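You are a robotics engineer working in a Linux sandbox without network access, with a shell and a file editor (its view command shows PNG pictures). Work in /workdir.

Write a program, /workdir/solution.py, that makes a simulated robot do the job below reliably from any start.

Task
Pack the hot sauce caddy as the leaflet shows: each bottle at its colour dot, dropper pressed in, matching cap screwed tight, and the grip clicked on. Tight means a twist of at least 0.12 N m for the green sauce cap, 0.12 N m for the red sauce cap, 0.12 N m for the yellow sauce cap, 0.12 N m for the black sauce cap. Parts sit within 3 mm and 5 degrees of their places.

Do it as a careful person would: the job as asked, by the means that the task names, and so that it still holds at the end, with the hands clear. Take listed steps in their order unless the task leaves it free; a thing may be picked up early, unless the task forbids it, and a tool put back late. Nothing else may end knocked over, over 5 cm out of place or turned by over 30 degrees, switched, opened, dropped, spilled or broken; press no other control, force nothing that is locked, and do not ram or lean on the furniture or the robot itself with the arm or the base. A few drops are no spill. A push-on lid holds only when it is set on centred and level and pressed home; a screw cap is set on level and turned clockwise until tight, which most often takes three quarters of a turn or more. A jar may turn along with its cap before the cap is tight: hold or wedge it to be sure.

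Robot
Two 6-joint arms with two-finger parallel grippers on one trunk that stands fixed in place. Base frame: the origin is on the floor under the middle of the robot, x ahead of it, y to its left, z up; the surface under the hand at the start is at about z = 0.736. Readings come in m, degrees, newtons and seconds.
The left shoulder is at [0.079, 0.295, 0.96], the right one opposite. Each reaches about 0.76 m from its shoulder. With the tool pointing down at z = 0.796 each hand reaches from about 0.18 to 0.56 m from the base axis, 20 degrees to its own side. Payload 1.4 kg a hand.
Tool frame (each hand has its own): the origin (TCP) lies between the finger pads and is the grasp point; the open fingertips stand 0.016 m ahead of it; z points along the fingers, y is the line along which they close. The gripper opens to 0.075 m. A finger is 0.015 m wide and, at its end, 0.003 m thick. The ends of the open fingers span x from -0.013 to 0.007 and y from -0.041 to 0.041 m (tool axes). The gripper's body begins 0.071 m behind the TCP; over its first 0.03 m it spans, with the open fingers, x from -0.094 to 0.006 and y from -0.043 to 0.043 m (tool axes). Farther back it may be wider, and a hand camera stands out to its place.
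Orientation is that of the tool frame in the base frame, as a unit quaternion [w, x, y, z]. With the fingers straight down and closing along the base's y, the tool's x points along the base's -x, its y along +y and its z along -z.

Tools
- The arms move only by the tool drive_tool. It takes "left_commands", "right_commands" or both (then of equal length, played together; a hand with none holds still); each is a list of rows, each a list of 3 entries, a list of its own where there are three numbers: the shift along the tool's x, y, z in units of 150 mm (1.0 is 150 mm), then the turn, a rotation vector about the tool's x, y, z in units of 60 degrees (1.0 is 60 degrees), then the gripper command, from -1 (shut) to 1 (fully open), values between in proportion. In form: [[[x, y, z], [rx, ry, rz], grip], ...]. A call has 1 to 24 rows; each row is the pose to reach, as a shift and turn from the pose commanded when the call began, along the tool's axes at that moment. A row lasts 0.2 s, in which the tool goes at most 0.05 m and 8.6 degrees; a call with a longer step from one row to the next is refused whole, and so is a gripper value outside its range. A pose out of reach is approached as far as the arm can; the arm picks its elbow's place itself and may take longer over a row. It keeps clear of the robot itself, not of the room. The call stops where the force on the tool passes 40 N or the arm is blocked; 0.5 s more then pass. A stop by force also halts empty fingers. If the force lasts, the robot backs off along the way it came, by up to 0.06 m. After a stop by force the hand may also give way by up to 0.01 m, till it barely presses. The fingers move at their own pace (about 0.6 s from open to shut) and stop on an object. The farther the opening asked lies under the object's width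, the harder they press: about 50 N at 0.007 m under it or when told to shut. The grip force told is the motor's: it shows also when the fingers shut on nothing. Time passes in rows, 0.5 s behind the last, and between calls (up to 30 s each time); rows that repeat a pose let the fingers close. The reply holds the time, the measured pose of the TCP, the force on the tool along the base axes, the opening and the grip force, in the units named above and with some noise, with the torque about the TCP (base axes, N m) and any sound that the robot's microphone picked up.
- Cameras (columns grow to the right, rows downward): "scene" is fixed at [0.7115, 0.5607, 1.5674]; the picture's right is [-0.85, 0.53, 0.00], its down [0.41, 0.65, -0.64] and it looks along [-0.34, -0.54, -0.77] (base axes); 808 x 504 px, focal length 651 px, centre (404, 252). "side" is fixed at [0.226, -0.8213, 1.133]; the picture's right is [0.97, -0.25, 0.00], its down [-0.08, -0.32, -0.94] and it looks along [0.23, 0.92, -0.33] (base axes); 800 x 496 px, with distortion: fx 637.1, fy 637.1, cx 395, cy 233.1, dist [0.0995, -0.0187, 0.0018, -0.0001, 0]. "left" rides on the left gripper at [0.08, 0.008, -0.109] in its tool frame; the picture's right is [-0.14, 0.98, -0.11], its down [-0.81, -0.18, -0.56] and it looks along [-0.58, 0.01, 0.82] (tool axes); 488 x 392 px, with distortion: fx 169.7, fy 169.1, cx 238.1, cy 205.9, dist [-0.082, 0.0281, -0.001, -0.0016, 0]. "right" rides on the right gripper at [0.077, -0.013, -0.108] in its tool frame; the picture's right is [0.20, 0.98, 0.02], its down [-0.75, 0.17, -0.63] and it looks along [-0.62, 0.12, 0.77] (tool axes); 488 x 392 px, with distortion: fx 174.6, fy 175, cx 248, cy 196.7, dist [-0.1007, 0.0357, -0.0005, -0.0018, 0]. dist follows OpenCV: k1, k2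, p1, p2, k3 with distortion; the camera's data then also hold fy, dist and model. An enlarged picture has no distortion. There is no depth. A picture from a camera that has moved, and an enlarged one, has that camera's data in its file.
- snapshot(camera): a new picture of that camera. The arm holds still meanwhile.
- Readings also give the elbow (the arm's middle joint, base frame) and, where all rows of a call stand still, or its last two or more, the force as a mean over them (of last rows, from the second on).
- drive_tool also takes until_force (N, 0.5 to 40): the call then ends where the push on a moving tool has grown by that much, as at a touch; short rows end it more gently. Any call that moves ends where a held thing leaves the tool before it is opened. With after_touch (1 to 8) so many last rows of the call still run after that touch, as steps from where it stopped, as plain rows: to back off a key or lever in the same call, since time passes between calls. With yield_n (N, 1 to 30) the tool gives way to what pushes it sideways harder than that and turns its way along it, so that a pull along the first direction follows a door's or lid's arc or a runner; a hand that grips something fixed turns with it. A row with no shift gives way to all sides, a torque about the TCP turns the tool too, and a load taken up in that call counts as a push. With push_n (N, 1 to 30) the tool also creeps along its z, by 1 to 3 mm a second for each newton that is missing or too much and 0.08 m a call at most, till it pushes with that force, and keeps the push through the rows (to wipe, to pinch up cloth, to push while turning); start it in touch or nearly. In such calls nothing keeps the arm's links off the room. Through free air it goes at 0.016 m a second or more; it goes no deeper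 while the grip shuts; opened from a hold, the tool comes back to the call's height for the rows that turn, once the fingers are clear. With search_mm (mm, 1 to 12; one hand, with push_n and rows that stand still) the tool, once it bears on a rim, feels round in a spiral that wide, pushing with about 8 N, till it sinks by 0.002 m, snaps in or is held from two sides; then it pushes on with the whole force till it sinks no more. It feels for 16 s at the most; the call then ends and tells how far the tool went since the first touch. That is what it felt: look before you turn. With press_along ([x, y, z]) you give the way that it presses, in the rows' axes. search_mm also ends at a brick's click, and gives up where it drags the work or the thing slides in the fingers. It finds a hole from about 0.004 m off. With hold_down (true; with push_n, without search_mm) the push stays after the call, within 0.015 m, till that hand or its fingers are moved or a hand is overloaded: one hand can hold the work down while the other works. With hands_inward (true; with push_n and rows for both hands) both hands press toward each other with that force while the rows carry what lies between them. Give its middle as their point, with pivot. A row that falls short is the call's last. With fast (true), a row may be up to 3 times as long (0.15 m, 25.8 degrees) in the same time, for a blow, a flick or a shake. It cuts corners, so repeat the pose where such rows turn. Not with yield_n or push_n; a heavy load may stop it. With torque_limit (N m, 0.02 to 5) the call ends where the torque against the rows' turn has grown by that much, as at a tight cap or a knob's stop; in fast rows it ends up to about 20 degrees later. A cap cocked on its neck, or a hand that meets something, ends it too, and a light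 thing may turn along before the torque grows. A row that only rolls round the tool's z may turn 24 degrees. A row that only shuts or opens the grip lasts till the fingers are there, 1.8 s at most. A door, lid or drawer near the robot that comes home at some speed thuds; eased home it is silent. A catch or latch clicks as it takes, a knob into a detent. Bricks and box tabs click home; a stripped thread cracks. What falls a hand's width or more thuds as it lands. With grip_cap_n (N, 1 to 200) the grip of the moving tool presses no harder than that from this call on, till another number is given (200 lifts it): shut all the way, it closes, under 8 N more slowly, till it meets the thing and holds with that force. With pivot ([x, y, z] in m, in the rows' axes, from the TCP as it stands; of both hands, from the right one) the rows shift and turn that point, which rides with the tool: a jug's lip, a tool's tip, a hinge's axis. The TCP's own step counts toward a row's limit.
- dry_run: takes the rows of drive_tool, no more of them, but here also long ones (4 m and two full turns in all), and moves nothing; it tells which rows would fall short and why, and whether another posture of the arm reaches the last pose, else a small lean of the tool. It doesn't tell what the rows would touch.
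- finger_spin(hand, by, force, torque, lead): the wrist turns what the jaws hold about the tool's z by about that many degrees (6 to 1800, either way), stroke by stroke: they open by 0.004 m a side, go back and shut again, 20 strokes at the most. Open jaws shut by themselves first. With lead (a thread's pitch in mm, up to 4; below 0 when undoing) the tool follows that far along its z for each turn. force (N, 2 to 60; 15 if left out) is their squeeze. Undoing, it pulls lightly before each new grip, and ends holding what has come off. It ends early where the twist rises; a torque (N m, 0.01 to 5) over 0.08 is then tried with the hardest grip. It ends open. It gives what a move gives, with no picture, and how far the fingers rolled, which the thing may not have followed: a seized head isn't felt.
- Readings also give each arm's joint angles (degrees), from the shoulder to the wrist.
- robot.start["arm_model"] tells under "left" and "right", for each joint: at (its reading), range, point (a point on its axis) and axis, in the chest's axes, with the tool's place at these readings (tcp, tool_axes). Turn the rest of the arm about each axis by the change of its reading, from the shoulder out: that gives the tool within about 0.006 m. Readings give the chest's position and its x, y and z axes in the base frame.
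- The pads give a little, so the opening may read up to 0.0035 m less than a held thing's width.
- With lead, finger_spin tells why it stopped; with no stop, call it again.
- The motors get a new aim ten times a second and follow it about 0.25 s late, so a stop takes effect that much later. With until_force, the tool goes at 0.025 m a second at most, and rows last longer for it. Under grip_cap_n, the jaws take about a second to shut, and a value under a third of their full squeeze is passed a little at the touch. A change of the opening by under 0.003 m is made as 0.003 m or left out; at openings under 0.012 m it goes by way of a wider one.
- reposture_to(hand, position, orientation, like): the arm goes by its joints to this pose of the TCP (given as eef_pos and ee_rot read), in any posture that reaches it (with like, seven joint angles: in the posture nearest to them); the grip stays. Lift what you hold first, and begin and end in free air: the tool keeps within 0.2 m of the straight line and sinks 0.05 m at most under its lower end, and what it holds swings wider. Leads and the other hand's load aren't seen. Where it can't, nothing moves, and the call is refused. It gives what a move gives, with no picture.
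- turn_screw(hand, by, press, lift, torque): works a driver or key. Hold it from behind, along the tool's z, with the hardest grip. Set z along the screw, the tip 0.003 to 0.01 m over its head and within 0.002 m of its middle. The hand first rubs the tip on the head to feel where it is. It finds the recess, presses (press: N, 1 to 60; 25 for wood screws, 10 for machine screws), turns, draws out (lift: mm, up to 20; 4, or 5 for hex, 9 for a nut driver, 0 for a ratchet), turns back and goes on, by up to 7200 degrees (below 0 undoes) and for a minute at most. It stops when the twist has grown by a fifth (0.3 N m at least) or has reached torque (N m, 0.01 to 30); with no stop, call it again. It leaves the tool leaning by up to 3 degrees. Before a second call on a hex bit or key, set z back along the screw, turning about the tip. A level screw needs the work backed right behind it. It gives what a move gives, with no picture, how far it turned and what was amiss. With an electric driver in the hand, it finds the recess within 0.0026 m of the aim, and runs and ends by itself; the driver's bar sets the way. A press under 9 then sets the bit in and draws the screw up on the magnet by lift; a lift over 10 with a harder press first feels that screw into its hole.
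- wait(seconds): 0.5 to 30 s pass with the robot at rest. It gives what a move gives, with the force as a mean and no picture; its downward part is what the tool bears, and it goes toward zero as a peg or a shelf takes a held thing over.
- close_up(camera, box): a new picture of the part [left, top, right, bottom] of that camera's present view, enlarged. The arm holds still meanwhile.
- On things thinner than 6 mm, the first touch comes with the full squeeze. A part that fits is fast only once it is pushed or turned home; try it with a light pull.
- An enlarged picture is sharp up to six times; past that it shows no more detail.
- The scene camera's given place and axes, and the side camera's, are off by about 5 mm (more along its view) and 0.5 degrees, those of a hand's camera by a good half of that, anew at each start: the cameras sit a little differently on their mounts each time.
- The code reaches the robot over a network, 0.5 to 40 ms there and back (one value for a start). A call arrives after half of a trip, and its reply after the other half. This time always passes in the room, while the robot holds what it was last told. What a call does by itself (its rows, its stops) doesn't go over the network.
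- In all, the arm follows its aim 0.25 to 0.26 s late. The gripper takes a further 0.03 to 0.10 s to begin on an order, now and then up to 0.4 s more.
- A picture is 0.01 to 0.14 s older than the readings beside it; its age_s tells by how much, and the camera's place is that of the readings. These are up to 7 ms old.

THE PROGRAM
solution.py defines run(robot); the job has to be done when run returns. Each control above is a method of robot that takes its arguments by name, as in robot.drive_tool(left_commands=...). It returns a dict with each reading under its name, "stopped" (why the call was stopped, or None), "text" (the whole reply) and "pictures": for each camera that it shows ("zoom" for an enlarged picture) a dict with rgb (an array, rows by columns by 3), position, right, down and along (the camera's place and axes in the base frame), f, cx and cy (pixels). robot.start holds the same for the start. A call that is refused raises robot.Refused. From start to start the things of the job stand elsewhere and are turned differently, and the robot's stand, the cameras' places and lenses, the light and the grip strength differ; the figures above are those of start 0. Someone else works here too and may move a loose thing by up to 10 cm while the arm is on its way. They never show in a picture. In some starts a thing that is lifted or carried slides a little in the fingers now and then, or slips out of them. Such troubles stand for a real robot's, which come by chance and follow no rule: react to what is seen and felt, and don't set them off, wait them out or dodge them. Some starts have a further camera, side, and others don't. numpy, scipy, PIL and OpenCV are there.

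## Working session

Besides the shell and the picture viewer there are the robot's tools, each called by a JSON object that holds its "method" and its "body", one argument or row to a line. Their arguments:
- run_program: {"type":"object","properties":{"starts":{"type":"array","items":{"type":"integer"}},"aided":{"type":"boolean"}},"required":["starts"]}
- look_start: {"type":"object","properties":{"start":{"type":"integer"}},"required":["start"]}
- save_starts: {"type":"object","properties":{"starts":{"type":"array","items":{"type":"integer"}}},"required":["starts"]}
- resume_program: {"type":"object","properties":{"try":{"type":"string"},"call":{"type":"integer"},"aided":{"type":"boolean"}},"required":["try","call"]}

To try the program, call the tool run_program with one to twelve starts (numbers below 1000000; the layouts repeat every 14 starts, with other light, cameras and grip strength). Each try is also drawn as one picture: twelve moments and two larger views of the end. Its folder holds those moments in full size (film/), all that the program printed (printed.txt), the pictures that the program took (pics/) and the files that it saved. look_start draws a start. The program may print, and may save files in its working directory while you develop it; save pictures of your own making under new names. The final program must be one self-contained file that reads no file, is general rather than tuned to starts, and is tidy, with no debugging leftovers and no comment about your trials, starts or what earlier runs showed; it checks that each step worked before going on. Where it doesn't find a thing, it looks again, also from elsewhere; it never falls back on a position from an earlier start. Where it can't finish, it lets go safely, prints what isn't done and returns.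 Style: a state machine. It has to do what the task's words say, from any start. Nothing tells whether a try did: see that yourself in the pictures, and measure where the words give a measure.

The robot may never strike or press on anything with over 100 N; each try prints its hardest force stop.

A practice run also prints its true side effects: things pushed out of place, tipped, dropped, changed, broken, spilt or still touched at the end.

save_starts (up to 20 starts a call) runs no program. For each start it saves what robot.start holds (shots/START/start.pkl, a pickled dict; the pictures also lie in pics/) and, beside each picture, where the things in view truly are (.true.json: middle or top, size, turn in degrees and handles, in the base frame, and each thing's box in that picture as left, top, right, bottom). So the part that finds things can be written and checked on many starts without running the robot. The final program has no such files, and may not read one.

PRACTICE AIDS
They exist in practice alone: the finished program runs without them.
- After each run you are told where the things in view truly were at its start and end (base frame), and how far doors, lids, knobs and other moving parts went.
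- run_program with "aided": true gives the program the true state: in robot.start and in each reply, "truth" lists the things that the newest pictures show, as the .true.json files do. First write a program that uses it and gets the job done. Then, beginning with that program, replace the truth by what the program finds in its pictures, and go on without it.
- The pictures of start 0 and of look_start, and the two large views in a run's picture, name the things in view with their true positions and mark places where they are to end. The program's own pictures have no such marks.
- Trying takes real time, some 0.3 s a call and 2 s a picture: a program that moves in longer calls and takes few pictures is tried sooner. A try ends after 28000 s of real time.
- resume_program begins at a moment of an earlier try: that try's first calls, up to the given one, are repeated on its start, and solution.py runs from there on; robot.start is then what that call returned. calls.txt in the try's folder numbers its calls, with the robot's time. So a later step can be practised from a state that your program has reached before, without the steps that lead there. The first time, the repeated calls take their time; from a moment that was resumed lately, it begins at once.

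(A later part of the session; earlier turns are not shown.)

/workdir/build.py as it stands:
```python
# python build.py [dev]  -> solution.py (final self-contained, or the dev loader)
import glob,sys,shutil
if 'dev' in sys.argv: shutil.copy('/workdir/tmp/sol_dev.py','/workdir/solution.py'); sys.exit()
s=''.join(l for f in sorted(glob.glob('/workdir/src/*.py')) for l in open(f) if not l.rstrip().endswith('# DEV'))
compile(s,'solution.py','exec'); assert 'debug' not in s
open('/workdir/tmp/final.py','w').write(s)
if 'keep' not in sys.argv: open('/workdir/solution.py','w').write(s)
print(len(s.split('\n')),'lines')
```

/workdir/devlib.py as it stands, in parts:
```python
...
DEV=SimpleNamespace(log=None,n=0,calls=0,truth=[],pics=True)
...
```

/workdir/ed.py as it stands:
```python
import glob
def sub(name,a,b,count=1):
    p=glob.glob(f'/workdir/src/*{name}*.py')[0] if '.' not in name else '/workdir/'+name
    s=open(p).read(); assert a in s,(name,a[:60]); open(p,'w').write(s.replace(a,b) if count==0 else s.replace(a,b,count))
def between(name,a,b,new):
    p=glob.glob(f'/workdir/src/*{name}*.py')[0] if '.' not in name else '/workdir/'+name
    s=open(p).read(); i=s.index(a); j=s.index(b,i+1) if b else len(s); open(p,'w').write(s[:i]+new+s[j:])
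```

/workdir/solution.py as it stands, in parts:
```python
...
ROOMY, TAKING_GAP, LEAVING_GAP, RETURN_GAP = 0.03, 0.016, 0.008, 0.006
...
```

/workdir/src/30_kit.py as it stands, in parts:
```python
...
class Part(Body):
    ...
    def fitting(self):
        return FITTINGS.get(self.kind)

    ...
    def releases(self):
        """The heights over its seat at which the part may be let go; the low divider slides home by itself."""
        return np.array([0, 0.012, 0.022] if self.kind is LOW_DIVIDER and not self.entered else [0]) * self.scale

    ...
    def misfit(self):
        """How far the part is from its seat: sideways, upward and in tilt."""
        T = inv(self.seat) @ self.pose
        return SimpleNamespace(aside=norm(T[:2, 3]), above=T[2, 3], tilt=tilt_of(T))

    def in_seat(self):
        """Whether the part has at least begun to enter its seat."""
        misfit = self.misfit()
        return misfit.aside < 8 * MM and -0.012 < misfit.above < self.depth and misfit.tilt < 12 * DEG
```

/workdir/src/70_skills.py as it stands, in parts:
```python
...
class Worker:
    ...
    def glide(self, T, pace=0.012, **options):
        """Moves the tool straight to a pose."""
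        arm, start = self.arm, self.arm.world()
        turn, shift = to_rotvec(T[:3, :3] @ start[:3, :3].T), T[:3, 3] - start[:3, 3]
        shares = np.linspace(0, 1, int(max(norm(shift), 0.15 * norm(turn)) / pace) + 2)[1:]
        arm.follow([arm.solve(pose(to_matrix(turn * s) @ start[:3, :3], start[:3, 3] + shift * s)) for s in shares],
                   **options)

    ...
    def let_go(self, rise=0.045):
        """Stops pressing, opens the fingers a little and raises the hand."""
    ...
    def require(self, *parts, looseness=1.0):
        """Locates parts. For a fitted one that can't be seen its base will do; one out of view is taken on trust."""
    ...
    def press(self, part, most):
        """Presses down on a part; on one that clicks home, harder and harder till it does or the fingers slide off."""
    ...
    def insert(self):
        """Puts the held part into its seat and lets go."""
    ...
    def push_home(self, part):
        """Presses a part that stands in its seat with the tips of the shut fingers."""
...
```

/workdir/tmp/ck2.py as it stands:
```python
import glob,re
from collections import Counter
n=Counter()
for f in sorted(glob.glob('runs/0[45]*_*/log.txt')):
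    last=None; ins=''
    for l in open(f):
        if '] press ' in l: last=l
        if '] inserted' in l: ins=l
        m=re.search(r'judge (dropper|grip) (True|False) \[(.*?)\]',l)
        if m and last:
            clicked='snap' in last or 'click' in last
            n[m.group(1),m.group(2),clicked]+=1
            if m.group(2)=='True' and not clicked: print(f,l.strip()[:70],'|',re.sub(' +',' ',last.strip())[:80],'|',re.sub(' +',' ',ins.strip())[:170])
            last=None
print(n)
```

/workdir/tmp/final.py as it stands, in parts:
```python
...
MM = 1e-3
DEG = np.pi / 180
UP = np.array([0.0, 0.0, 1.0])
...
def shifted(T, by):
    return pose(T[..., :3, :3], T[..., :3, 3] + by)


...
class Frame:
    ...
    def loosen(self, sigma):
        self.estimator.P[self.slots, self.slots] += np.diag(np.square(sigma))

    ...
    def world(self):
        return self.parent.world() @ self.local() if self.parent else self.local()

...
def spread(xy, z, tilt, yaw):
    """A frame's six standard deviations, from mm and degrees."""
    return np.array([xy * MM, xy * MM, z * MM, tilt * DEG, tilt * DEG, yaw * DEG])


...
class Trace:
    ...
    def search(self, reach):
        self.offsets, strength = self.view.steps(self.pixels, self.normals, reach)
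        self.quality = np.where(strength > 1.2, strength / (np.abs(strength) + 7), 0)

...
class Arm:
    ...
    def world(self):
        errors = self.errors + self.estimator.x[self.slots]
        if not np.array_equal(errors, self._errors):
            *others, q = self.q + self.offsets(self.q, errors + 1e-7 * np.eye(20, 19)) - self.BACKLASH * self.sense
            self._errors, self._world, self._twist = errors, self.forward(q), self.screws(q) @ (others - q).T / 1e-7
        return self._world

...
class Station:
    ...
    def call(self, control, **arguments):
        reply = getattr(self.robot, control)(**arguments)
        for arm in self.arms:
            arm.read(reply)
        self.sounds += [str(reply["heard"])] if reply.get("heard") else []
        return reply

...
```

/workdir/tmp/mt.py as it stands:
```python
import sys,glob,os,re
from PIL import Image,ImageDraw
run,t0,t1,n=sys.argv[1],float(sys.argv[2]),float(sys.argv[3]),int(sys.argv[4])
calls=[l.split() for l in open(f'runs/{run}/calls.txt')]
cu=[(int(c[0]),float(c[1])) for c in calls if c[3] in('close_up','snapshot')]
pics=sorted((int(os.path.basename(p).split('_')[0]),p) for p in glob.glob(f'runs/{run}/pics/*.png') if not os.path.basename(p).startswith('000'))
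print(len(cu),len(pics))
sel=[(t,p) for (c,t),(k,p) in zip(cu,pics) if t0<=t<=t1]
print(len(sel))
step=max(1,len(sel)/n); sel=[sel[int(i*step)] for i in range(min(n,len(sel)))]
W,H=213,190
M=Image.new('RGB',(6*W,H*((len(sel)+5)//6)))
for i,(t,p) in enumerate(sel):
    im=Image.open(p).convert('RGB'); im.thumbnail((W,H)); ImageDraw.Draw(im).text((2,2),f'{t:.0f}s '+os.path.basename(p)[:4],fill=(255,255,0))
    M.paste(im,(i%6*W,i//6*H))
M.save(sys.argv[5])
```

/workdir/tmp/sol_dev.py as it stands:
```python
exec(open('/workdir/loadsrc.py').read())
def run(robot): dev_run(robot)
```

```bash
cd /workdir; sed -n 10,62p src/50_station.py; grep -n -i "heard" devlib.py; grep -h -i "HEARD" runs/0[45]*_*/log.txt | sed 's/^\[[0-9]*\] *//' | sort | uniq -c | sort -rn | head; ./L 041_start27 618 640 170; cat > tmp/ck3.py <<'E'
import glob,re
from collections import Counter
n=Counter()
for f in sorted(glob.glob('runs/0[45]*_*/log.txt')):
    if '056_' in f or '055_start7' in f: continue
    last=None; ins=False
    for l in open(f):
        if '] press ' in l: last=l; ins=False
        if '] inserted' in l: ins=True
        m=re.search(r'judge (dropper) (True|False) \[(.*?)\]',l)
        if m and last:
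            clicked='snap' in last or 'click' in last
            n['insert' if ins else 'push',clicked,int(last.split()[2])]+=1
            if (m.group(2)=='False' and clicked) or (not ins and not clicked): print(f,l.strip()[:70],'|',re.sub(' +',' ',last.strip())[:80])
            last=None
print(sorted(n.items()))
E
python tmp/ck3.py
```

```text
    def __init__(self, robot):
        self.robot, self.estimator = robot, Estimator()
        self.arms = [Arm(self, side) for side in ("left", "right")]
        self.cameras = {arm.side: Camera(robot, arm.side, arm.mount) for arm in self.arms}
        for name, picture in robot.start["pictures"].items():
            if name not in self.cameras:
                frame = Frame(self.estimator, None, camera_pose(picture), spread(7, 7, 0.5, 0.5))
                self.cameras[name] = Camera(robot, name, frame)
        self.table = Frame(self.estimator, None, pose(p=(0, 0, 0.738)), spread(0, 9, 0, 0))
        self.trunk = Body(trunk_shape(), Frame(self.estimator))
        self.parts, self.sounds, self.spots, self.mishaps = [], [], [], []
        self.caddy = self.add(CADDY)
        self.bottles = [self.add(BOTTLE, colour, self.caddy) for colour in COLOURS]
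        self.tall, self.low = self.add(TALL_DIVIDER, base=self.caddy), self.add(LOW_DIVIDER, base=self.caddy)
        self.grip = self.add(GRIP, base=self.tall)
        self.caps = [self.add(CAP, bottle.colour, bottle) for bottle in self.bottles]
        self.boards, self.leaflet = [self.add(PARTS_BOARD), self.add(BOARD)], self.add(LEAFLET)
        self.droppers = [self.add(DROPPER, base=bottle) for bottle in self.bottles]

    def add(self, kind, colour=None, base=None):
        self.parts.append(Part(kind, Frame(self.estimator, self.table), colour, base))
        return self.parts[-1]

    @property
    def scale(self):
        return self.estimator.scale

    @property
    def level(self):
        return self.table.world()[2, 3]

    def call(self, control, **arguments):
        reply = getattr(self.robot, control)(**arguments)
        for arm in self.arms:
            arm.read(reply)
        self.sounds += [str(reply["heard"])] if reply.get("heard") else []
        return reply

    def partner(self, arm):
        return self.arms[arm is self.arms[0]]

    def allows(self, arm, q, path):
        """Whether the robot lets an arm stand at joints while the other goes along a path, with some room to spare."""
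        other, path = self.partner(arm), np.add([*path[::2], path[-1]], 1.5 * DEG * np.eye(6)[0])
        way = [*np.linspace(other.aim, path[0] * [0, 1, 1, 1, 1, 1], 13)[1:], *path]
        stay = [*q + np.outer(np.linspace(1, 0, 13)[1:] ** 2, arm.aim - q), *[q] * len(path)]
        return "the other" not in self.robot.dry_run(**arm.commands(stay), **other.commands(way))["text"]

    def fixed_cameras(self):
        return [camera for camera in self.cameras.values() if not camera.frame.parent]

    def workspace(self, step):
    251 TEXT heard: snap
      1 TEXT heard: thud, thud, thud
      1 TEXT heard: thud
[622] line_up 0.39 dropper [416.2 45.2 893.3] yaw 15.6 tilt 0.3 | true [412.0 45.0 894.0] yaw 54.0 tilt 1 || black bottle [415.9 45.3 816.1] yaw -179.7 tilt 0.0 | true [4
[623] peck 0 [0.2 0.7 4.6] t[-0.0 -0.1] of 5.6 [0.0 0.0 0.8]
[624] peck 0 [0.7 1.1 0.4] t[-0.4 -0.5] of 5.6 [-0.7 -1.1 0.7]
[625] press 3 [0.3 1.0 0.0] t[-0.3 -0.5] [1.7 1.6 2.4] []
[626] press 6 [0.3 1.4 -0.6] t[-0.3 -0.6] [2.2 1.4 5.6] []
[627] press 9 [0.4 1.5 -1.1] t[-0.3 -0.6] [0.5 0.8 7.8] []
[628] press 12 [0.5 1.6 -1.9] t[-0.4 -0.7] [-0.5 -0.7 8.7] []
[629] TEXT heard: snap
[629] press 15 [0.5 1.7 -3.4] t[-0.5 -0.8] [-1.4 -2.1 12.1] ['snap']
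[629] down [0.5 1.7 -3.4] t[-0.5 -0.8] [-1.4 -2.1 12.1]
[635] inserted [-1.2 1.7 -1.0] t[-0.5 -0.8] dropper [417.0 43.9 884.4] yaw 15.5 tilt 0.9 | true [413.0 44.0 886.0] yaw 54.0 tilt 0 || black bottle [415.7 45.4 816.1] yaw 
[635] judge dropper False [-1.2 1.7 -1.0] t[-0.5 -0.8]
[635] STATE DROPPERS t 523 cpu 48 mb 450
runs/041_start27/log.txt [635] judge dropper False [-1.2  1.7 -1.0] t[-0.5 -0.8] | [629] press 15 [ 0.5 1.7 -3.4] t[-0.5 -0.8] [-1.4 -2.1 12.1] ['snap']
runs/041_start27/log.txt [663] judge dropper True [-0.6 -0.1  0.1] t[-0.1 -0.0] | [655] press 33 [-0.7 0.1 -0.3] t[-0.3 -0.3] [ 0.5 -0.3 31.7] []
[(('insert', False, 18), 88), (('insert', True, 12), 5), (('insert', True, 15), 40), (('insert', True, 18), 55), (('push', False, 33), 1), (('push', True, 18), 20), (('push', True, 21), 44), (('push', True, 24), 13), (('push', True, 27), 5), (('push', True, 30), 1)]
```

```bash
cd /workdir && cp -r src tmp/src_ctx14 && cat > tmp/e22.py <<'E'
import sys; sys.path.insert(0,'/workdir')
from ed import sub
sub('station','''        self.parts, self.sounds, self.spots, self.mishaps = [], [], [], []
''','''        self.parts, self.spots, self.mishaps, self.pressed = [], [], [], None
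''')
sub('station','''    def call(self, control, **arguments):
        reply''','''    def call(self, control, **arguments):
        """Uses a control, takes in its readings and listens for the click of the part that is being pressed."""
        reply''')
sub('station','''        self.sounds += [str(reply["heard"])] if reply.get("heard") else []
''','''        if self.pressed and any(sound in str(reply.get("heard")) for sound in ("snap", "click")):
            self.pressed.clicked = self.pressed.fitting.clicks
''')
sub('skills','''        """Presses down on a part; on one that clicks home, harder and harder till it does or the fingers slide off."""
        arm, clicks = self.arm, part.fitting.clicks
        lowest = arm.world()[2, 3] - part.misfit().above - 0.01
        for force in np.linspace(0, most, most // 3 + 1)[1:] if clicks else [most]:
''','''        """Presses down on a part till it clicks or the fingers slide off; tells whether it bore the whole force."""
        arm = self.arm
        lowest = arm.world()[2, 3] - part.misfit().above - 0.01
        for force in np.linspace(0, most, most // 3 + 1)[1:] if part.fitting.clicks else [most]:
''')
sub('skills','''arm.force, self.station.sounds)  # DEV
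            if clicks and any("snap" in sound or "click" in sound for sound in self.station.sounds):
                part.clicked = True
                return
            if arm.world()[2, 3] < lowest:
                return
''','''arm.force, "snap" * part.clicked)  # DEV
            if part.clicked or arm.world()[2, 3] < lowest:
                return False
        return True
''')
sub('skills','''        arm, part = self.arm, self.arm.held
        if part.in_seat():
            best, self.turn''','''        arm, part = self.arm, self.arm.held
        self.station.pressed, part.clicked = part, False
        if part.in_seat():
            best, self.turn''')
sub('skills','''        release = part.releases[best]
        self.station.sounds.clear()
''','''        release = part.releases[best]
''')
sub('skills','''        """Presses a part that stands in its seat with the tips of the shut fingers."""
''','''        """Presses a part that stands in its seat with the tips of the shut fingers.

        One that bears the whole push without a click and then stands flush was home already.
        """
''')
sub('skills','''        self.station.sounds.clear()
        self.glide(shifted(part.pose @ plan.hold, -MM * UP), 0.003)
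        self.press(part, 33)
        self.let_go()
        part.frame.loosen(spread(0.3, 2, 1, 0))
        self.require(part.base, part)
''','''        self.station.pressed = part
        self.glide(shifted(part.pose @ plan.hold, -MM * UP), 0.003)
        borne = self.press(part, 33)
        self.let_go()
        part.frame.loosen(spread(0.3, 2, 1, 0))
        self.require(part.base, part)
        part.clicked = part.clicked or borne and part.misfit().above < 0.6 * MM
''')
sub('job','''            if part and arm.gap < min(0.5 * arm.width, 3 * MM):
''','''            if part and (part.clicked or arm.gap < min(0.5 * arm.width, 3 * MM)):
''')
sub('job','''        if part.entered and part.fitting.clicks:
            worker.push_home(part)
''','''        if part.entered and part.fitting.clicks:
            if not part.clicked:
                worker.push_home(part)
''')
sub('job','''        home = part.clicked or misfit.above < (0.9 if part.fitting.clicks else 2.4) * MM
        part.entered = part.entered and part.in_seat()
        centred = misfit.aside < np.interp(self.tries[part], (3, 9), (1.7 * MM, 2.8 * MM))
        part.fitted = part.entered and home and centred and misfit.tilt < 4 * DEG
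''','''        centred = misfit.aside < np.interp(self.tries[part], (3, 9), (1.7 * MM, 2.8 * MM))
        home = part.clicked if part.fitting.clicks else centred and misfit.above < 2.4 * MM and misfit.tilt < 4 * DEG
        part.entered = part.entered and part.in_seat()
        part.fitted = part.entered and home
''')
E
python tmp/e22.py && grep -n "sounds" src/*.py devlib.py; grep -n "clicked\|pressed" src/*.py | cut -c1-170; sed -n 245,319p src/30_kit.py
```

```text
src/30_kit.py:254:        self.found = self.entered = self.fitted = self.clicked = self.tight = False
src/50_station.py:21:        self.parts, self.spots, self.mishaps, self.pressed = [], [], [], None
src/50_station.py:43:        """Uses a control, takes in its readings and listens for the click of the part that is being pressed."""
src/50_station.py:47:        if self.pressed and any(sound in str(reply.get("heard")) for sound in ("snap", "click")):
src/50_station.py:48:            self.pressed.clicked = self.pressed.fitting.clicks
src/70_skills.py:240:            debug("press %d" % force, offset(part), arm.force, "snap" * part.clicked)  # DEV
src/70_skills.py:241:            if part.clicked or arm.world()[2, 3] < lowest:
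src/70_skills.py:248:        self.station.pressed, part.clicked = part, False
src/70_skills.py:295:        self.station.pressed = part
src/70_skills.py:301:        part.clicked = part.clicked or borne and part.misfit().above < 0.6 * MM
src/80_job.py:188:            if part and (part.clicked or arm.gap < min(0.5 * arm.width, 3 * MM)):
src/80_job.py:232:            if not part.clicked:
src/80_job.py:278:        home = part.clicked if part.fitting.clicks else centred and misfit.above < 2.4 * MM and misfit.tilt < 4 * DEG


class Part(Body):
    """A thing on the table, in a hand or fitted to its base."""

    def __init__(self, kind, frame, colour=None, base=None):
        super().__init__(kind.shape, frame)
        self.kind, self.colour, self.base, self.misses = kind, colour, base, 0
        self.place = np.array([0, 0, self.fitting.height if self.fitting else 0.0])
        self.found = self.entered = self.fitted = self.clicked = self.tight = False

    def __str__(self):
        return f"{self.colour} {self.kind.name}" if self.colour else self.kind.name

    @property
    def fitting(self):
        return FITTINGS.get(self.kind)

    @property
    def known(self):
        return self.found and (not self.entered or self.base.known)

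    @property
    def done(self):
        return self.tight if self.kind is CAP else self.fitted and self.base is not None

    def rides_on(self, parts):
        """Whether the part is one of some parts, or sits on one of them."""
        return self in parts or (self.entered and self.base.rides_on(parts))

    @property
    def seat(self):
        """The pose that the part is to have on its base."""
        return self.base.pose @ pose(rot(2, self.fitting.turn * DEG), self.place * MM * self.scale)

    @property
    def releases(self):
        """The heights over its seat at which the part may be let go; the low divider slides home by itself."""
        return np.array([0, 0.012, 0.022] if self.kind is LOW_DIVIDER and not self.entered else [0]) * self.scale

    @property
    def depth(self):
        return self.fitting.depth * MM * self.scale

    @property
    def play(self):
        """How far the part may shift unseen where it rests."""
        if self.kind in GROUNDED:
            return spread(1.5, 0.05, 0.03, 1)
        if self.kind.small and tilt_of(self.pose) > 12 * DEG:
            return spread(2, 1.5, 5, 5)
        if not self.entered:
            return spread(2, 0.3, 1.2 if self.kind in (LOW_DIVIDER, TALL_DIVIDER) else 0.2, 2)
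        return {BOTTLE: spread(1.5, 0.1, 0.1, 0), TALL_DIVIDER: spread(0.3, 0.1, 0.6, 0.2)}.get(
            self.kind, spread(0.1, 0.1, 0.1, 0.1))

    def flips(self, T):
        """A pose of the part, and those turned over in which it has much the same outline."""
        middle = pose(p=self.shape.centre * self.scale)
        return T @ middle @ pose(rot(0, np.arange(0, 360, 180 if self.kind.round else 90) * DEG)) @ inv(middle)

    def spot(self):
        """The place under the part's middle on which it rests."""
        points = apply(self.sized, self.kind.cloud)
        return np.r_[points[:, :2].mean(0), points[:, 2].min()]

    def misfit(self):
        """How far the part is from its seat: sideways, upward and in tilt."""
        T = inv(self.seat) @ self.pose
        return SimpleNamespace(aside=norm(T[:2, 3]), above=T[2, 3], tilt=tilt_of(T))

    def in_seat(self):
        """Whether the part has at least begun to enter its seat."""
        misfit = self.misfit()
        return misfit.aside < 8 * MM and -0.012 < misfit.above < self.depth and misfit.tilt < 12 * DEG
```

```bash
cd /workdir && cat > tmp/e23.py <<'E'
import sys; sys.path.insert(0,'/workdir')
from ed import sub
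sub('skills','''        self.station.pressed, part.clicked = part, False
''','''        self.station.pressed = part
''')
sub('skills','''        arm.held, arm.width, arm.ajar, part.entered = part, arm.gap, arm.gap + LEAVING_GAP + 2 * MM, False
''','''        arm.held, arm.width, arm.ajar = part, arm.gap, arm.gap + LEAVING_GAP + 2 * MM
        part.entered = part.clicked = False
''')
E
python tmp/e23.py && python build.py && cp solution.py tmp/final_060.py && python -c "import solution"; python tmp/mt.py 059_start999999 786 842 24 tmp/m999.png; python tmp/mt.py 059_start212 640 800 18 tmp/m212.png
```

```text
2582 lines
1203 1203
38
1126 1126
90
```

View /workdir/tmp/m999.png

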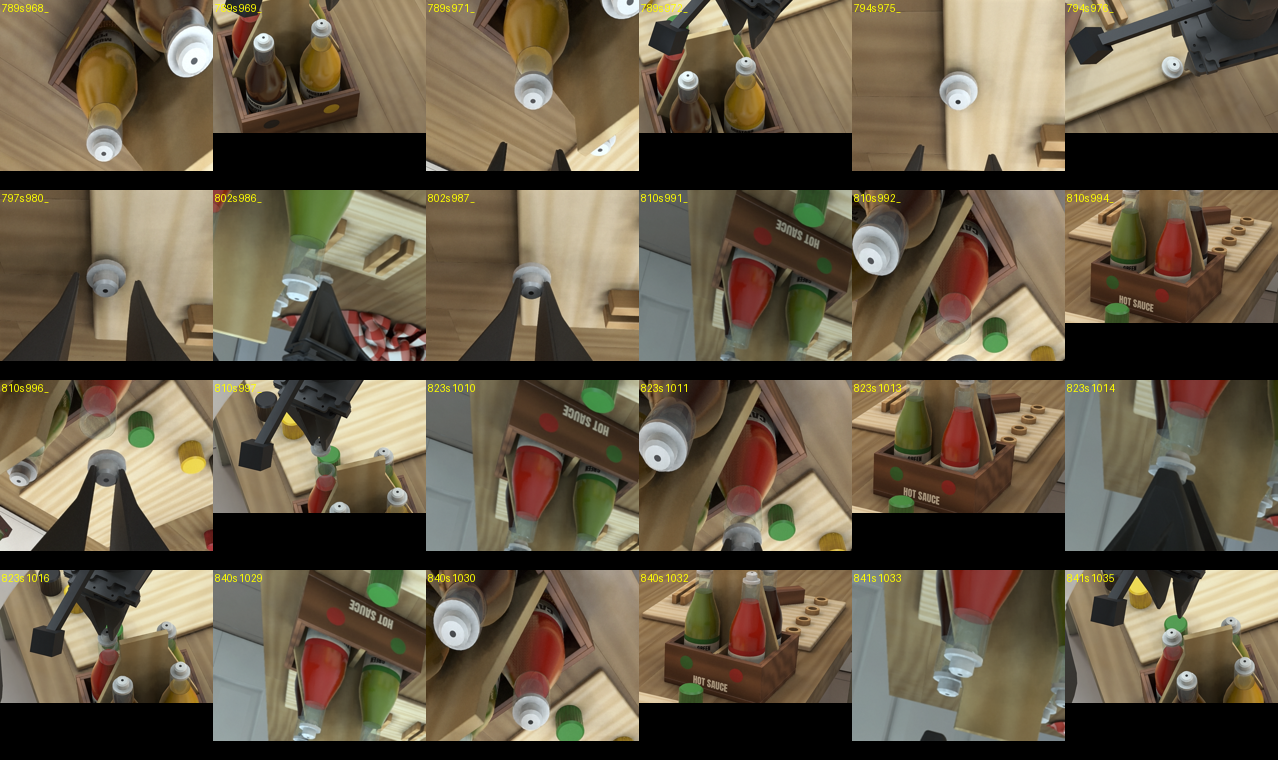

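```bash
cd /workdir && cat > solution.py <<'E'
def run(robot):
    s = robot.start
    print("last press: heard", s.get("heard"), "force", s.get("right_force"), "gap", s.get("right_finger_gap"))
    r = robot.wait(seconds=1)
    print("a second later: heard", r.get("heard"), "force", r.get("right_force"))
E
```

```text
(no output)
```

{"method": "resume_program", "body": {
  "try": "059_start999999",
  "call": 917
}}

```text
start 999999: the program ran to its end; ended at 785 s after 1 calls; force stops 0; side effects: sauce drop red is still touched; picture: runs/060_start999999/film.png
truly, at the start (base frame, m): sauce caddy middle [0.487, -0.014, 0.777], turned 140.0 degrees; low divider middle [0.504, -0.229, 0.783], turned 94.0 degrees; tall divider middle [0.575, -0.224, 0.849], turned 94.0 degrees; green sauce bottle middle [0.446, 0.288, 0.829], turned 132.0 degrees; red sauce bottle middle [0.469, 0.149, 0.829], turned 14.0 degrees; yellow sauce bottle middle [0.684, 0.357, 0.769], turned -83.0 degrees; black sauce bottle middle [0.587, 0.204, 0.829], turned 88.0 degrees; caddy grip middle [0.428, -0.177, 0.772], turned 42.0 degrees; dropper insert middle [0.368, -0.163, 0.771], turned -134.0 degrees; green sauce cap middle [0.382, 0.127, 0.774], turned -92.0 degrees; dropper insert middle [0.445, -0.331, 0.768], turned -32.0 degrees; red sauce cap middle [0.402, 0.415, 0.765], turned 40.0 degrees; dropper insert middle [0.543, -0.325, 0.768], turned 31.0 degrees; yellow sauce cap middle [0.353, 0.196, 0.774], turned 7.0 degrees; dropper insert middle [0.362, -0.239, 0.768], turned -174.0 degrees; black sauce cap middle [0.328, 0.233, 0.774], turned -90.0 degrees
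truly, at the end (base frame, m): sauce caddy middle [0.39, 0.0, 0.777], turned 180.0 degrees; low divider middle [0.39, 0.0, 0.78], turned 90.0 degrees; tall divider middle [0.39, 0.001, 0.846], turned 180.0 degrees; green sauce bottle middle [0.422, 0.027, 0.826], turned -144.0 degrees; red sauce bottle middle [0.358, 0.029, 0.826], turned -25.0 degrees; yellow sauce bottle middle [0.421, -0.027, 0.826], turned -24.0 degrees; black sauce bottle middle [0.359, -0.027, 0.826], turned 128.0 degrees; caddy grip middle [0.438, -0.276, 0.772], turned 48.0 degrees; dropper insert middle [0.359, -0.027, 0.899], turned 169.0 degrees; green sauce cap middle [0.382, 0.126, 0.774], turned -92.0 degrees; dropper insert middle [0.42, -0.027, 0.9], turned -3.0 degrees; red sauce cap middle [0.402, 0.415, 0.765], turned 40.0 degrees; dropper insert middle [0.543, -0.325, 0.768], turned 31.0 degrees; yellow sauce cap middle [0.353, 0.196, 0.774], turned 7.0 degrees; dropper insert middle [0.422, 0.027, 0.899], turned 148.0 degrees; black sauce cap middle [0.328, 0.233, 0.774], turned -90.0 degrees
last press: heard None force [1.3, 1.8, 18.8] gap 0.0116
a second later: heard None force [1.9, 2.0, 19.1]
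```

```bash
cd /workdir && python build.py && cmp solution.py tmp/final_060.py && echo restored
```

```text
2582 lines
restored
```

{"method": "run_program", "body": {
  "starts": [300,301,302,303,304,305]
}}

```text
start 300: the program ran to its end; ended at 2046 s after 2335 calls; force stops 0; side effects: none; picture: runs/061_start300/film.png
truly, at the start (base frame, m): sauce caddy middle [0.584, 0.091, 0.762], turned 101.0 degrees; low divider middle [0.541, -0.19, 0.767], turned 82.0 degrees; tall divider middle [0.628, -0.196, 0.829], turned 80.0 degrees; green sauce bottle middle [0.582, 0.273, 0.812], turned -27.0 degrees; red sauce bottle middle [0.433, 0.301, 0.812], turned 50.0 degrees; yellow sauce bottle middle [0.543, 0.209, 0.812], turned -117.0 degrees; black sauce bottle middle [0.539, 0.327, 0.812], turned -50.0 degrees; caddy grip middle [0.471, -0.155, 0.757], turned 97.0 degrees; dropper insert middle [0.561, -0.281, 0.754], turned -30.0 degrees; green sauce cap middle [0.346, 0.244, 0.761], turned -27.0 degrees; dropper insert middle [0.505, -0.305, 0.744], turned -103.0 degrees; red sauce cap middle [0.346, 0.406, 0.75], turned 47.0 degrees; dropper insert middle [0.409, -0.173, 0.754], turned -115.0 degrees; yellow sauce cap middle [0.37, 0.155, 0.761], turned -82.0 degrees; dropper insert middle [0.478, -0.236, 0.754], turned 75.0 degrees; black sauce cap middle [0.356, 0.206, 0.761], turned -115.0 degrees
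truly, at the end (base frame, m): sauce caddy middle [0.389, 0.024, 0.762], turned 0.0 degrees; low divider middle [0.389, 0.024, 0.764], turned 90.0 degrees; tall divider middle [0.389, 0.024, 0.826], turned -180.0 degrees; green sauce bottle middle [0.36, -0.002, 0.808], turned 107.0 degrees; red sauce bottle middle [0.418, -0.001, 0.808], turned -22.0 degrees; yellow sauce bottle middle [0.36, 0.05, 0.808], turned -106.0 degrees; black sauce bottle middle [0.418, 0.051, 0.808], turned -18.0 degrees; caddy grip middle [0.389, 0.024, 0.909], turned 1.0 degrees; dropper insert middle [0.418, 0.051, 0.876], turned 15.0 degrees; green sauce cap middle [0.36, -0.002, 0.874], turned 38.0 degrees; dropper insert middle [0.36, -0.002, 0.876], turned -176.0 degrees; red sauce cap middle [0.418, -0.001, 0.874], turned 39.0 degrees; dropper insert middle [0.418, -0.001, 0.876], turned -63.0 degrees; yellow sauce cap middle [0.36, 0.05, 0.874], turned -31.0 degrees; dropper insert middle [0.36, 0.05, 0.876], turned 114.0 degrees; black sauce cap middle [0.418, 0.051, 0.874], turned -24.0 degrees
BOTTLES: the left arm was stopped: stopped in row 6 (left hand): the held thing left the tool; the commanded pose is now the measured one
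TIGHTEN: something holds the right hand back
The caddy is packed.

start 301: the program ran to its end; ended at 2544 s after 2870 calls; force stops 0; side effects: none; picture: runs/061_start301/film.png
truly, at the start (base frame, m): sauce caddy middle [0.487, -0.014, 0.777], turned 140.0 degrees; low divider middle [0.504, -0.229, 0.783], turned 94.0 degrees; tall divider middle [0.575, -0.224, 0.849], turned 94.0 degrees; green sauce bottle middle [0.446, 0.288, 0.829], turned 132.0 degrees; red sauce bottle middle [0.469, 0.149, 0.829], turned 14.0 degrees; yellow sauce bottle middle [0.684, 0.357, 0.769], turned -83.0 degrees; black sauce bottle middle [0.587, 0.204, 0.829], turned 88.0 degrees; caddy grip middle [0.428, -0.177, 0.772], turned 42.0 degrees; dropper insert middle [0.368, -0.163, 0.771], turned -134.0 degrees; green sauce cap middle [0.382, 0.127, 0.774], turned -92.0 degrees; dropper insert middle [0.445, -0.331, 0.768], turned -32.0 degrees; red sauce cap middle [0.402, 0.415, 0.765], turned 40.0 degrees; dropper insert middle [0.543, -0.325, 0.768], turned 31.0 degrees; yellow sauce cap middle [0.353, 0.196, 0.774], turned 7.0 degrees; dropper insert middle [0.362, -0.239, 0.768], turned -174.0 degrees; black sauce cap middle [0.328, 0.233, 0.774], turned -90.0 degrees
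truly, at the end (base frame, m): sauce caddy middle [0.387, -0.007, 0.777], turned -180.0 degrees; low divider middle [0.387, -0.007, 0.78], turned 90.0 degrees; tall divider middle [0.386, -0.007, 0.846], turned -180.0 degrees; green sauce bottle middle [0.417, 0.021, 0.826], turned 33.0 degrees; red sauce bottle middle [0.356, 0.02, 0.826], turned -40.0 degrees; yellow sauce bottle middle [0.417, -0.034, 0.826], turned -83.0 degrees; black sauce bottle middle [0.355, -0.035, 0.826], turned 122.0 degrees; caddy grip middle [0.386, -0.007, 0.935], turned 0.0 degrees; dropper insert middle [0.355, -0.035, 0.899], turned -173.0 degrees; green sauce cap middle [0.417, 0.021, 0.897], turned 154.0 degrees; dropper insert middle [0.356, 0.02, 0.899], turned 8.0 degrees; red sauce cap middle [0.356, 0.02, 0.897], turned -179.0 degrees; yellow sauce cap middle [0.417, -0.034, 0.897], turned -166.0 degrees; dropper insert middle [0.417, 0.021, 0.899], turned -175.0 degrees; black sauce cap middle [0.355, -0.035, 0.897], turned 84.0 degrees; bottle board middle [0.461, 0.223, 0.754], turned -84.0 degrees
CADDY: the caddy isn't where it was
BOTTLES: the left arm was stopped: stopped in row 7 (left hand): the held thing left the tool; the commanded pose is now the measured one
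BOTTLES: the left arm was stopped: stopped in row 12 (left hand): the held thing left the tool; the commanded pose is now the measured one
GRIP: the right arm was stopped: stopped in row 7 (right hand): the held thing left the tool; the commanded pose is now the measured one
The caddy is packed.

start 302: the program ran to its end; ended at 1838 s after 2090 calls; force stops 0; side effects: none; picture: runs/061_start302/film.png
truly, at the start (base frame, m): sauce caddy middle [0.518, -0.097, 0.768], turned 137.0 degrees; low divider middle [0.478, -0.325, 0.773], turned 84.0 degrees; tall divider middle [0.547, -0.332, 0.838], turned 84.0 degrees; green sauce bottle middle [0.462, 0.16, 0.82], turned 176.0 degrees; red sauce bottle middle [0.603, 0.084, 0.82], turned 89.0 degrees; yellow sauce bottle middle [0.466, 0.083, 0.82], turned 121.0 degrees; black sauce bottle middle [0.587, 0.14, 0.82], turned 122.0 degrees; caddy grip middle [0.418, -0.359, 0.762], turned -78.0 degrees; dropper insert middle [0.349, -0.448, 0.749], turned 12.0 degrees; green sauce cap middle [0.37, 0.091, 0.766], turned -169.0 degrees; dropper insert middle [0.303, -0.269, 0.749], turned 74.0 degrees; red sauce cap middle [0.384, 0.259, 0.766], turned 160.0 degrees; dropper insert middle [0.289, -0.327, 0.749], turned 105.0 degrees; yellow sauce cap middle [0.39, 0.141, 0.766], turned -147.0 degrees; dropper insert middle [0.384, -0.274, 0.759], turned 134.0 degrees; black sauce cap middle [0.338, 0.168, 0.766], turned -64.0 degrees
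truly, at the end (base frame, m): sauce caddy middle [0.389, -0.04, 0.768], turned -180.0 degrees; low divider middle [0.389, -0.04, 0.77], turned -90.0 degrees; tall divider middle [0.389, -0.04, 0.835], turned 180.0 degrees; green sauce bottle middle [0.42, -0.012, 0.816], turned 90.0 degrees; red sauce bottle middle [0.36, -0.012, 0.816], turned 36.0 degrees; yellow sauce bottle middle [0.421, -0.067, 0.816], turned -161.0 degrees; black sauce bottle middle [0.359, -0.067, 0.816], turned 170.0 degrees; caddy grip middle [0.389, -0.04, 0.923], turned 0.0 degrees; dropper insert middle [0.421, -0.067, 0.888], turned 3.0 degrees; green sauce cap middle [0.42, -0.012, 0.885], turned -31.0 degrees; dropper insert middle [0.36, -0.012, 0.888], turned 94.0 degrees; red sauce cap middle [0.36, -0.012, 0.885], turned -123.0 degrees; dropper insert middle [0.42, -0.012, 0.888], turned -162.0 degrees; yellow sauce cap middle [0.421, -0.067, 0.885], turned -48.0 degrees; dropper insert middle [0.359, -0.067, 0.888], turned 121.0 degrees; black sauce cap middle [0.359, -0.067, 0.885], turned -20.0 degrees
The caddy is packed.

start 303: the program ran to its end; ended at 1978 s after 2206 calls; force stops 0; side effects: none; picture: runs/061_start303/film.png
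truly, at the start (base frame, m): sauce caddy middle [0.535, 0.013, 0.768], turned -17.0 degrees; low divider middle [0.503, -0.206, 0.773], turned 73.0 degrees; tall divider middle [0.574, -0.228, 0.842], turned 73.0 degrees; green sauce bottle middle [0.505, 0.201, 0.822], turned -142.0 degrees; red sauce bottle middle [0.583, 0.171, 0.822], turned -83.0 degrees; yellow sauce bottle middle [0.478, 0.303, 0.822], turned 110.0 degrees; black sauce bottle middle [0.582, 0.288, 0.822], turned 107.0 degrees; caddy grip middle [0.409, -0.189, 0.762], turned 47.0 degrees; dropper insert middle [0.4, -0.129, 0.758], turned -67.0 degrees; green sauce cap middle [0.407, 0.236, 0.765], turned -98.0 degrees; dropper insert middle [0.618, -0.203, 0.758], turned -54.0 degrees; red sauce cap middle [0.402, 0.411, 0.754], turned 162.0 degrees; dropper insert middle [0.451, -0.288, 0.758], turned 136.0 degrees; yellow sauce cap middle [0.372, 0.191, 0.765], turned 94.0 degrees; dropper insert middle [0.365, -0.259, 0.758], turned 92.0 degrees; black sauce cap middle [0.393, 0.307, 0.765], turned -153.0 degrees
truly, at the end (base frame, m): sauce caddy middle [0.388, 0.048, 0.768], turned 0.0 degrees; low divider middle [0.388, 0.048, 0.77], turned 90.0 degrees; tall divider middle [0.388, 0.048, 0.839], turned 0.0 degrees; green sauce bottle middle [0.356, 0.02, 0.819], turned 136.0 degrees; red sauce bottle middle [0.419, 0.018, 0.819], turned -124.0 degrees; yellow sauce bottle middle [0.355, 0.077, 0.819], turned 45.0 degrees; black sauce bottle middle [0.419, 0.078, 0.819], turned 10.0 degrees; caddy grip middle [0.388, 0.048, 0.932], turned 0.0 degrees; dropper insert middle [0.419, 0.018, 0.895], turned -41.0 degrees; green sauce cap middle [0.356, 0.02, 0.892], turned -111.0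 degrees; dropper insert middle [0.419, 0.078, 0.895], turned -32.0 degrees; red sauce cap middle [0.419, 0.018, 0.892], turned 149.0 degrees; dropper insert middle [0.355, 0.077, 0.895], turned 162.0 degrees; yellow sauce cap middle [0.355, 0.077, 0.892], turned 133.0 degrees; dropper insert middle [0.356, 0.02, 0.895], turned 133.0 degrees; black sauce cap middle [0.419, 0.078, 0.892], turned -41.0 degrees
The caddy is packed.

start 304: the program ran to its end; ended at 607 s after 626 calls; force stops 0; side effects: none; picture: runs/061_start304/film.png
truly, at the start (base frame, m): sauce caddy middle [0.512, 0.14, 0.774], turned 168.0 degrees; low divider middle [0.564, -0.069, 0.78], turned 110.0 degrees; tall divider middle [0.63, -0.045, 0.844], turned 110.0 degrees; green sauce bottle middle [0.568, 0.345, 0.826], turned 142.0 degrees; red sauce bottle middle [0.567, 0.424, 0.826], turned 114.0 degrees; yellow sauce bottle middle [0.456, 0.439, 0.826], turned -75.0 degrees; black sauce bottle middle [0.472, 0.321, 0.826], turned -104.0 degrees; caddy grip middle [0.481, -0.112, 0.769], turned -57.0 degrees; dropper insert middle [0.435, -0.059, 0.766], turned -170.0 degrees; green sauce cap middle [0.341, 0.333, 0.772], turned 126.0 degrees; dropper insert middle [0.532, -0.082, 0.765], turned 69.0 degrees; red sauce cap middle [0.36, 0.553, 0.762], turned 36.0 degrees; dropper insert middle [0.387, -0.023, 0.765], turned -25.0 degrees; yellow sauce cap middle [0.362, 0.297, 0.772], turned 19.0 degrees; dropper insert middle [0.67, -0.069, 0.765], turned 113.0 degrees; black sauce cap middle [0.393, 0.407, 0.772], turned 157.0 degrees
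truly, at the end (base frame, m): sauce caddy middle [0.508, 0.141, 0.774], turned -90.0 degrees; low divider middle [0.565, -0.069, 0.78], turned 110.0 degrees; tall divider middle [0.631, -0.045, 0.844], turned 110.0 degrees; green sauce bottle middle [0.568, 0.345, 0.826], turned 142.0 degrees; red sauce bottle middle [0.567, 0.424, 0.826], turned 114.0 degrees; yellow sauce bottle middle [0.456, 0.439, 0.826], turned -75.0 degrees; black sauce bottle middle [0.472, 0.321, 0.826], turned -104.0 degrees; caddy grip middle [0.482, -0.113, 0.769], turned -57.0 degrees; dropper insert middle [0.435, -0.059, 0.766], turned -170.0 degrees; green sauce cap middle [0.341, 0.333, 0.772], turned 126.0 degrees; dropper insert middle [0.533, -0.083, 0.765], turned 69.0 degrees; red sauce cap middle [0.36, 0.553, 0.762], turned 36.0 degrees; dropper insert middle [0.408, -0.024, 0.765], turned -13.0 degrees; yellow sauce cap middle [0.362, 0.297, 0.772], turned 19.0 degrees; dropper insert middle [0.671, -0.07, 0.765], turned 113.0 degrees; black sauce cap middle [0.393, 0.407, 0.772], turned 157.0 degrees
CADDY: something holds the left hand back
CADDY: something holds the left hand back
CADDY: the caddy can't be set down as it is held
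CADDY: the caddy can't be set down as it is held
CADDY: the caddy can't be set down as it is held
CADDY: the caddy can't be set down as it is held
CADDY: the caddy can't be set down as it is held
CADDY: the caddy can't be set down as it is held
CADDY: the caddy can't be set down as it is held
CADDY: the caddy can't be set down as it is held
CADDY: the caddy can't be set down as it is held
CADDY: the caddy can't be set down as it is held
CADDY: the caddy can't be set down as it is held
CADDY: the caddy can't be set down as it is held
CADDY: the caddy can't be set down as it is held
CADDY: the caddy can't be set down as it is held
CADDY: the caddy can't be set down as it is held
CADDY: the caddy can't be set down as it is held
CADDY: the caddy can't be set down as it is held
CADDY: the caddy can't be set down as it is held
CADDY: the caddy can't be set down as it is held
CADDY: the caddy can't be set down as it is held
CADDY: the caddy can't be set down as it is held
CADDY: the caddy can't be set down as it is held
CADDY: the caddy can't be set down as it is held
Not done: green bottle, red bottle, yellow bottle, black bottle, tall divider, low divider, grip, green cap, red cap, yellow cap, black cap, dropper, dropper, dropper, dropper

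start 305: the program ran to its end; ended at 2410 s after 2403 calls; force stops 0; side effects: none; picture: runs/061_start305/film.png
truly, at the start (base frame, m): sauce caddy middle [0.452, 0.043, 0.771], turned -5.0 degrees; low divider middle [0.486, -0.156, 0.776], turned 101.0 degrees; tall divider middle [0.534, -0.161, 0.841], turned 109.0 degrees; green sauce bottle middle [0.497, 0.26, 0.822], turned -138.0 degrees; red sauce bottle middle [0.442, 0.228, 0.822], turned 7.0 degrees; yellow sauce bottle middle [0.509, 0.339, 0.822], turned -63.0 degrees; black sauce bottle middle [0.434, 0.295, 0.822], turned -7.0 degrees; caddy grip middle [0.413, -0.134, 0.766], turned -19.0 degrees; dropper insert middle [0.45, -0.249, 0.762], turned 20.0 degrees; green sauce cap middle [0.39, 0.243, 0.769], turned -74.0 degrees; dropper insert middle [0.597, -0.189, 0.762], turned -102.0 degrees; red sauce cap middle [0.391, 0.4, 0.759], turned 129.0 degrees; dropper insert middle [0.32, -0.209, 0.754], turned -29.0 degrees; yellow sauce cap middle [0.312, 0.3, 0.769], turned 114.0 degrees; dropper insert middle [0.513, -0.313, 0.752], turned 151.0 degrees; black sauce cap middle [0.306, 0.201, 0.769], turned -81.0 degrees
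truly, at the end (base frame, m): sauce caddy middle [0.388, 0.024, 0.771], turned 0.0 degrees; low divider middle [0.388, 0.024, 0.773], turned 90.0 degrees; tall divider middle [0.388, 0.024, 0.838], turned 180.0 degrees; green sauce bottle middle [0.358, -0.003, 0.819], turned 125.0 degrees; red sauce bottle middle [0.42, -0.003, 0.819], turned -32.0 degrees; yellow sauce bottle middle [0.358, 0.052, 0.819], turned -157.0 degrees; black sauce bottle middle [0.419, 0.051, 0.819], turned 33.0 degrees; caddy grip middle [0.388, 0.024, 0.925], turned 0.0 degrees; dropper insert middle [0.358, -0.003, 0.89], turned 1.0 degrees; green sauce cap middle [0.358, -0.003, 0.888], turned 109.0 degrees; dropper insert middle [0.358, 0.052, 0.89], turned -87.0 degrees; red sauce cap middle [0.42, -0.003, 0.888], turned -113.0 degrees; dropper insert middle [0.419, 0.051, 0.89], turned -91.0 degrees; yellow sauce cap middle [0.358, 0.052, 0.888], turned -16.0 degrees; dropper insert middle [0.42, -0.003, 0.89], turned -169.0 degrees; black sauce cap middle [0.419, 0.051, 0.888], turned -117.0 degrees
The caddy is packed.
```

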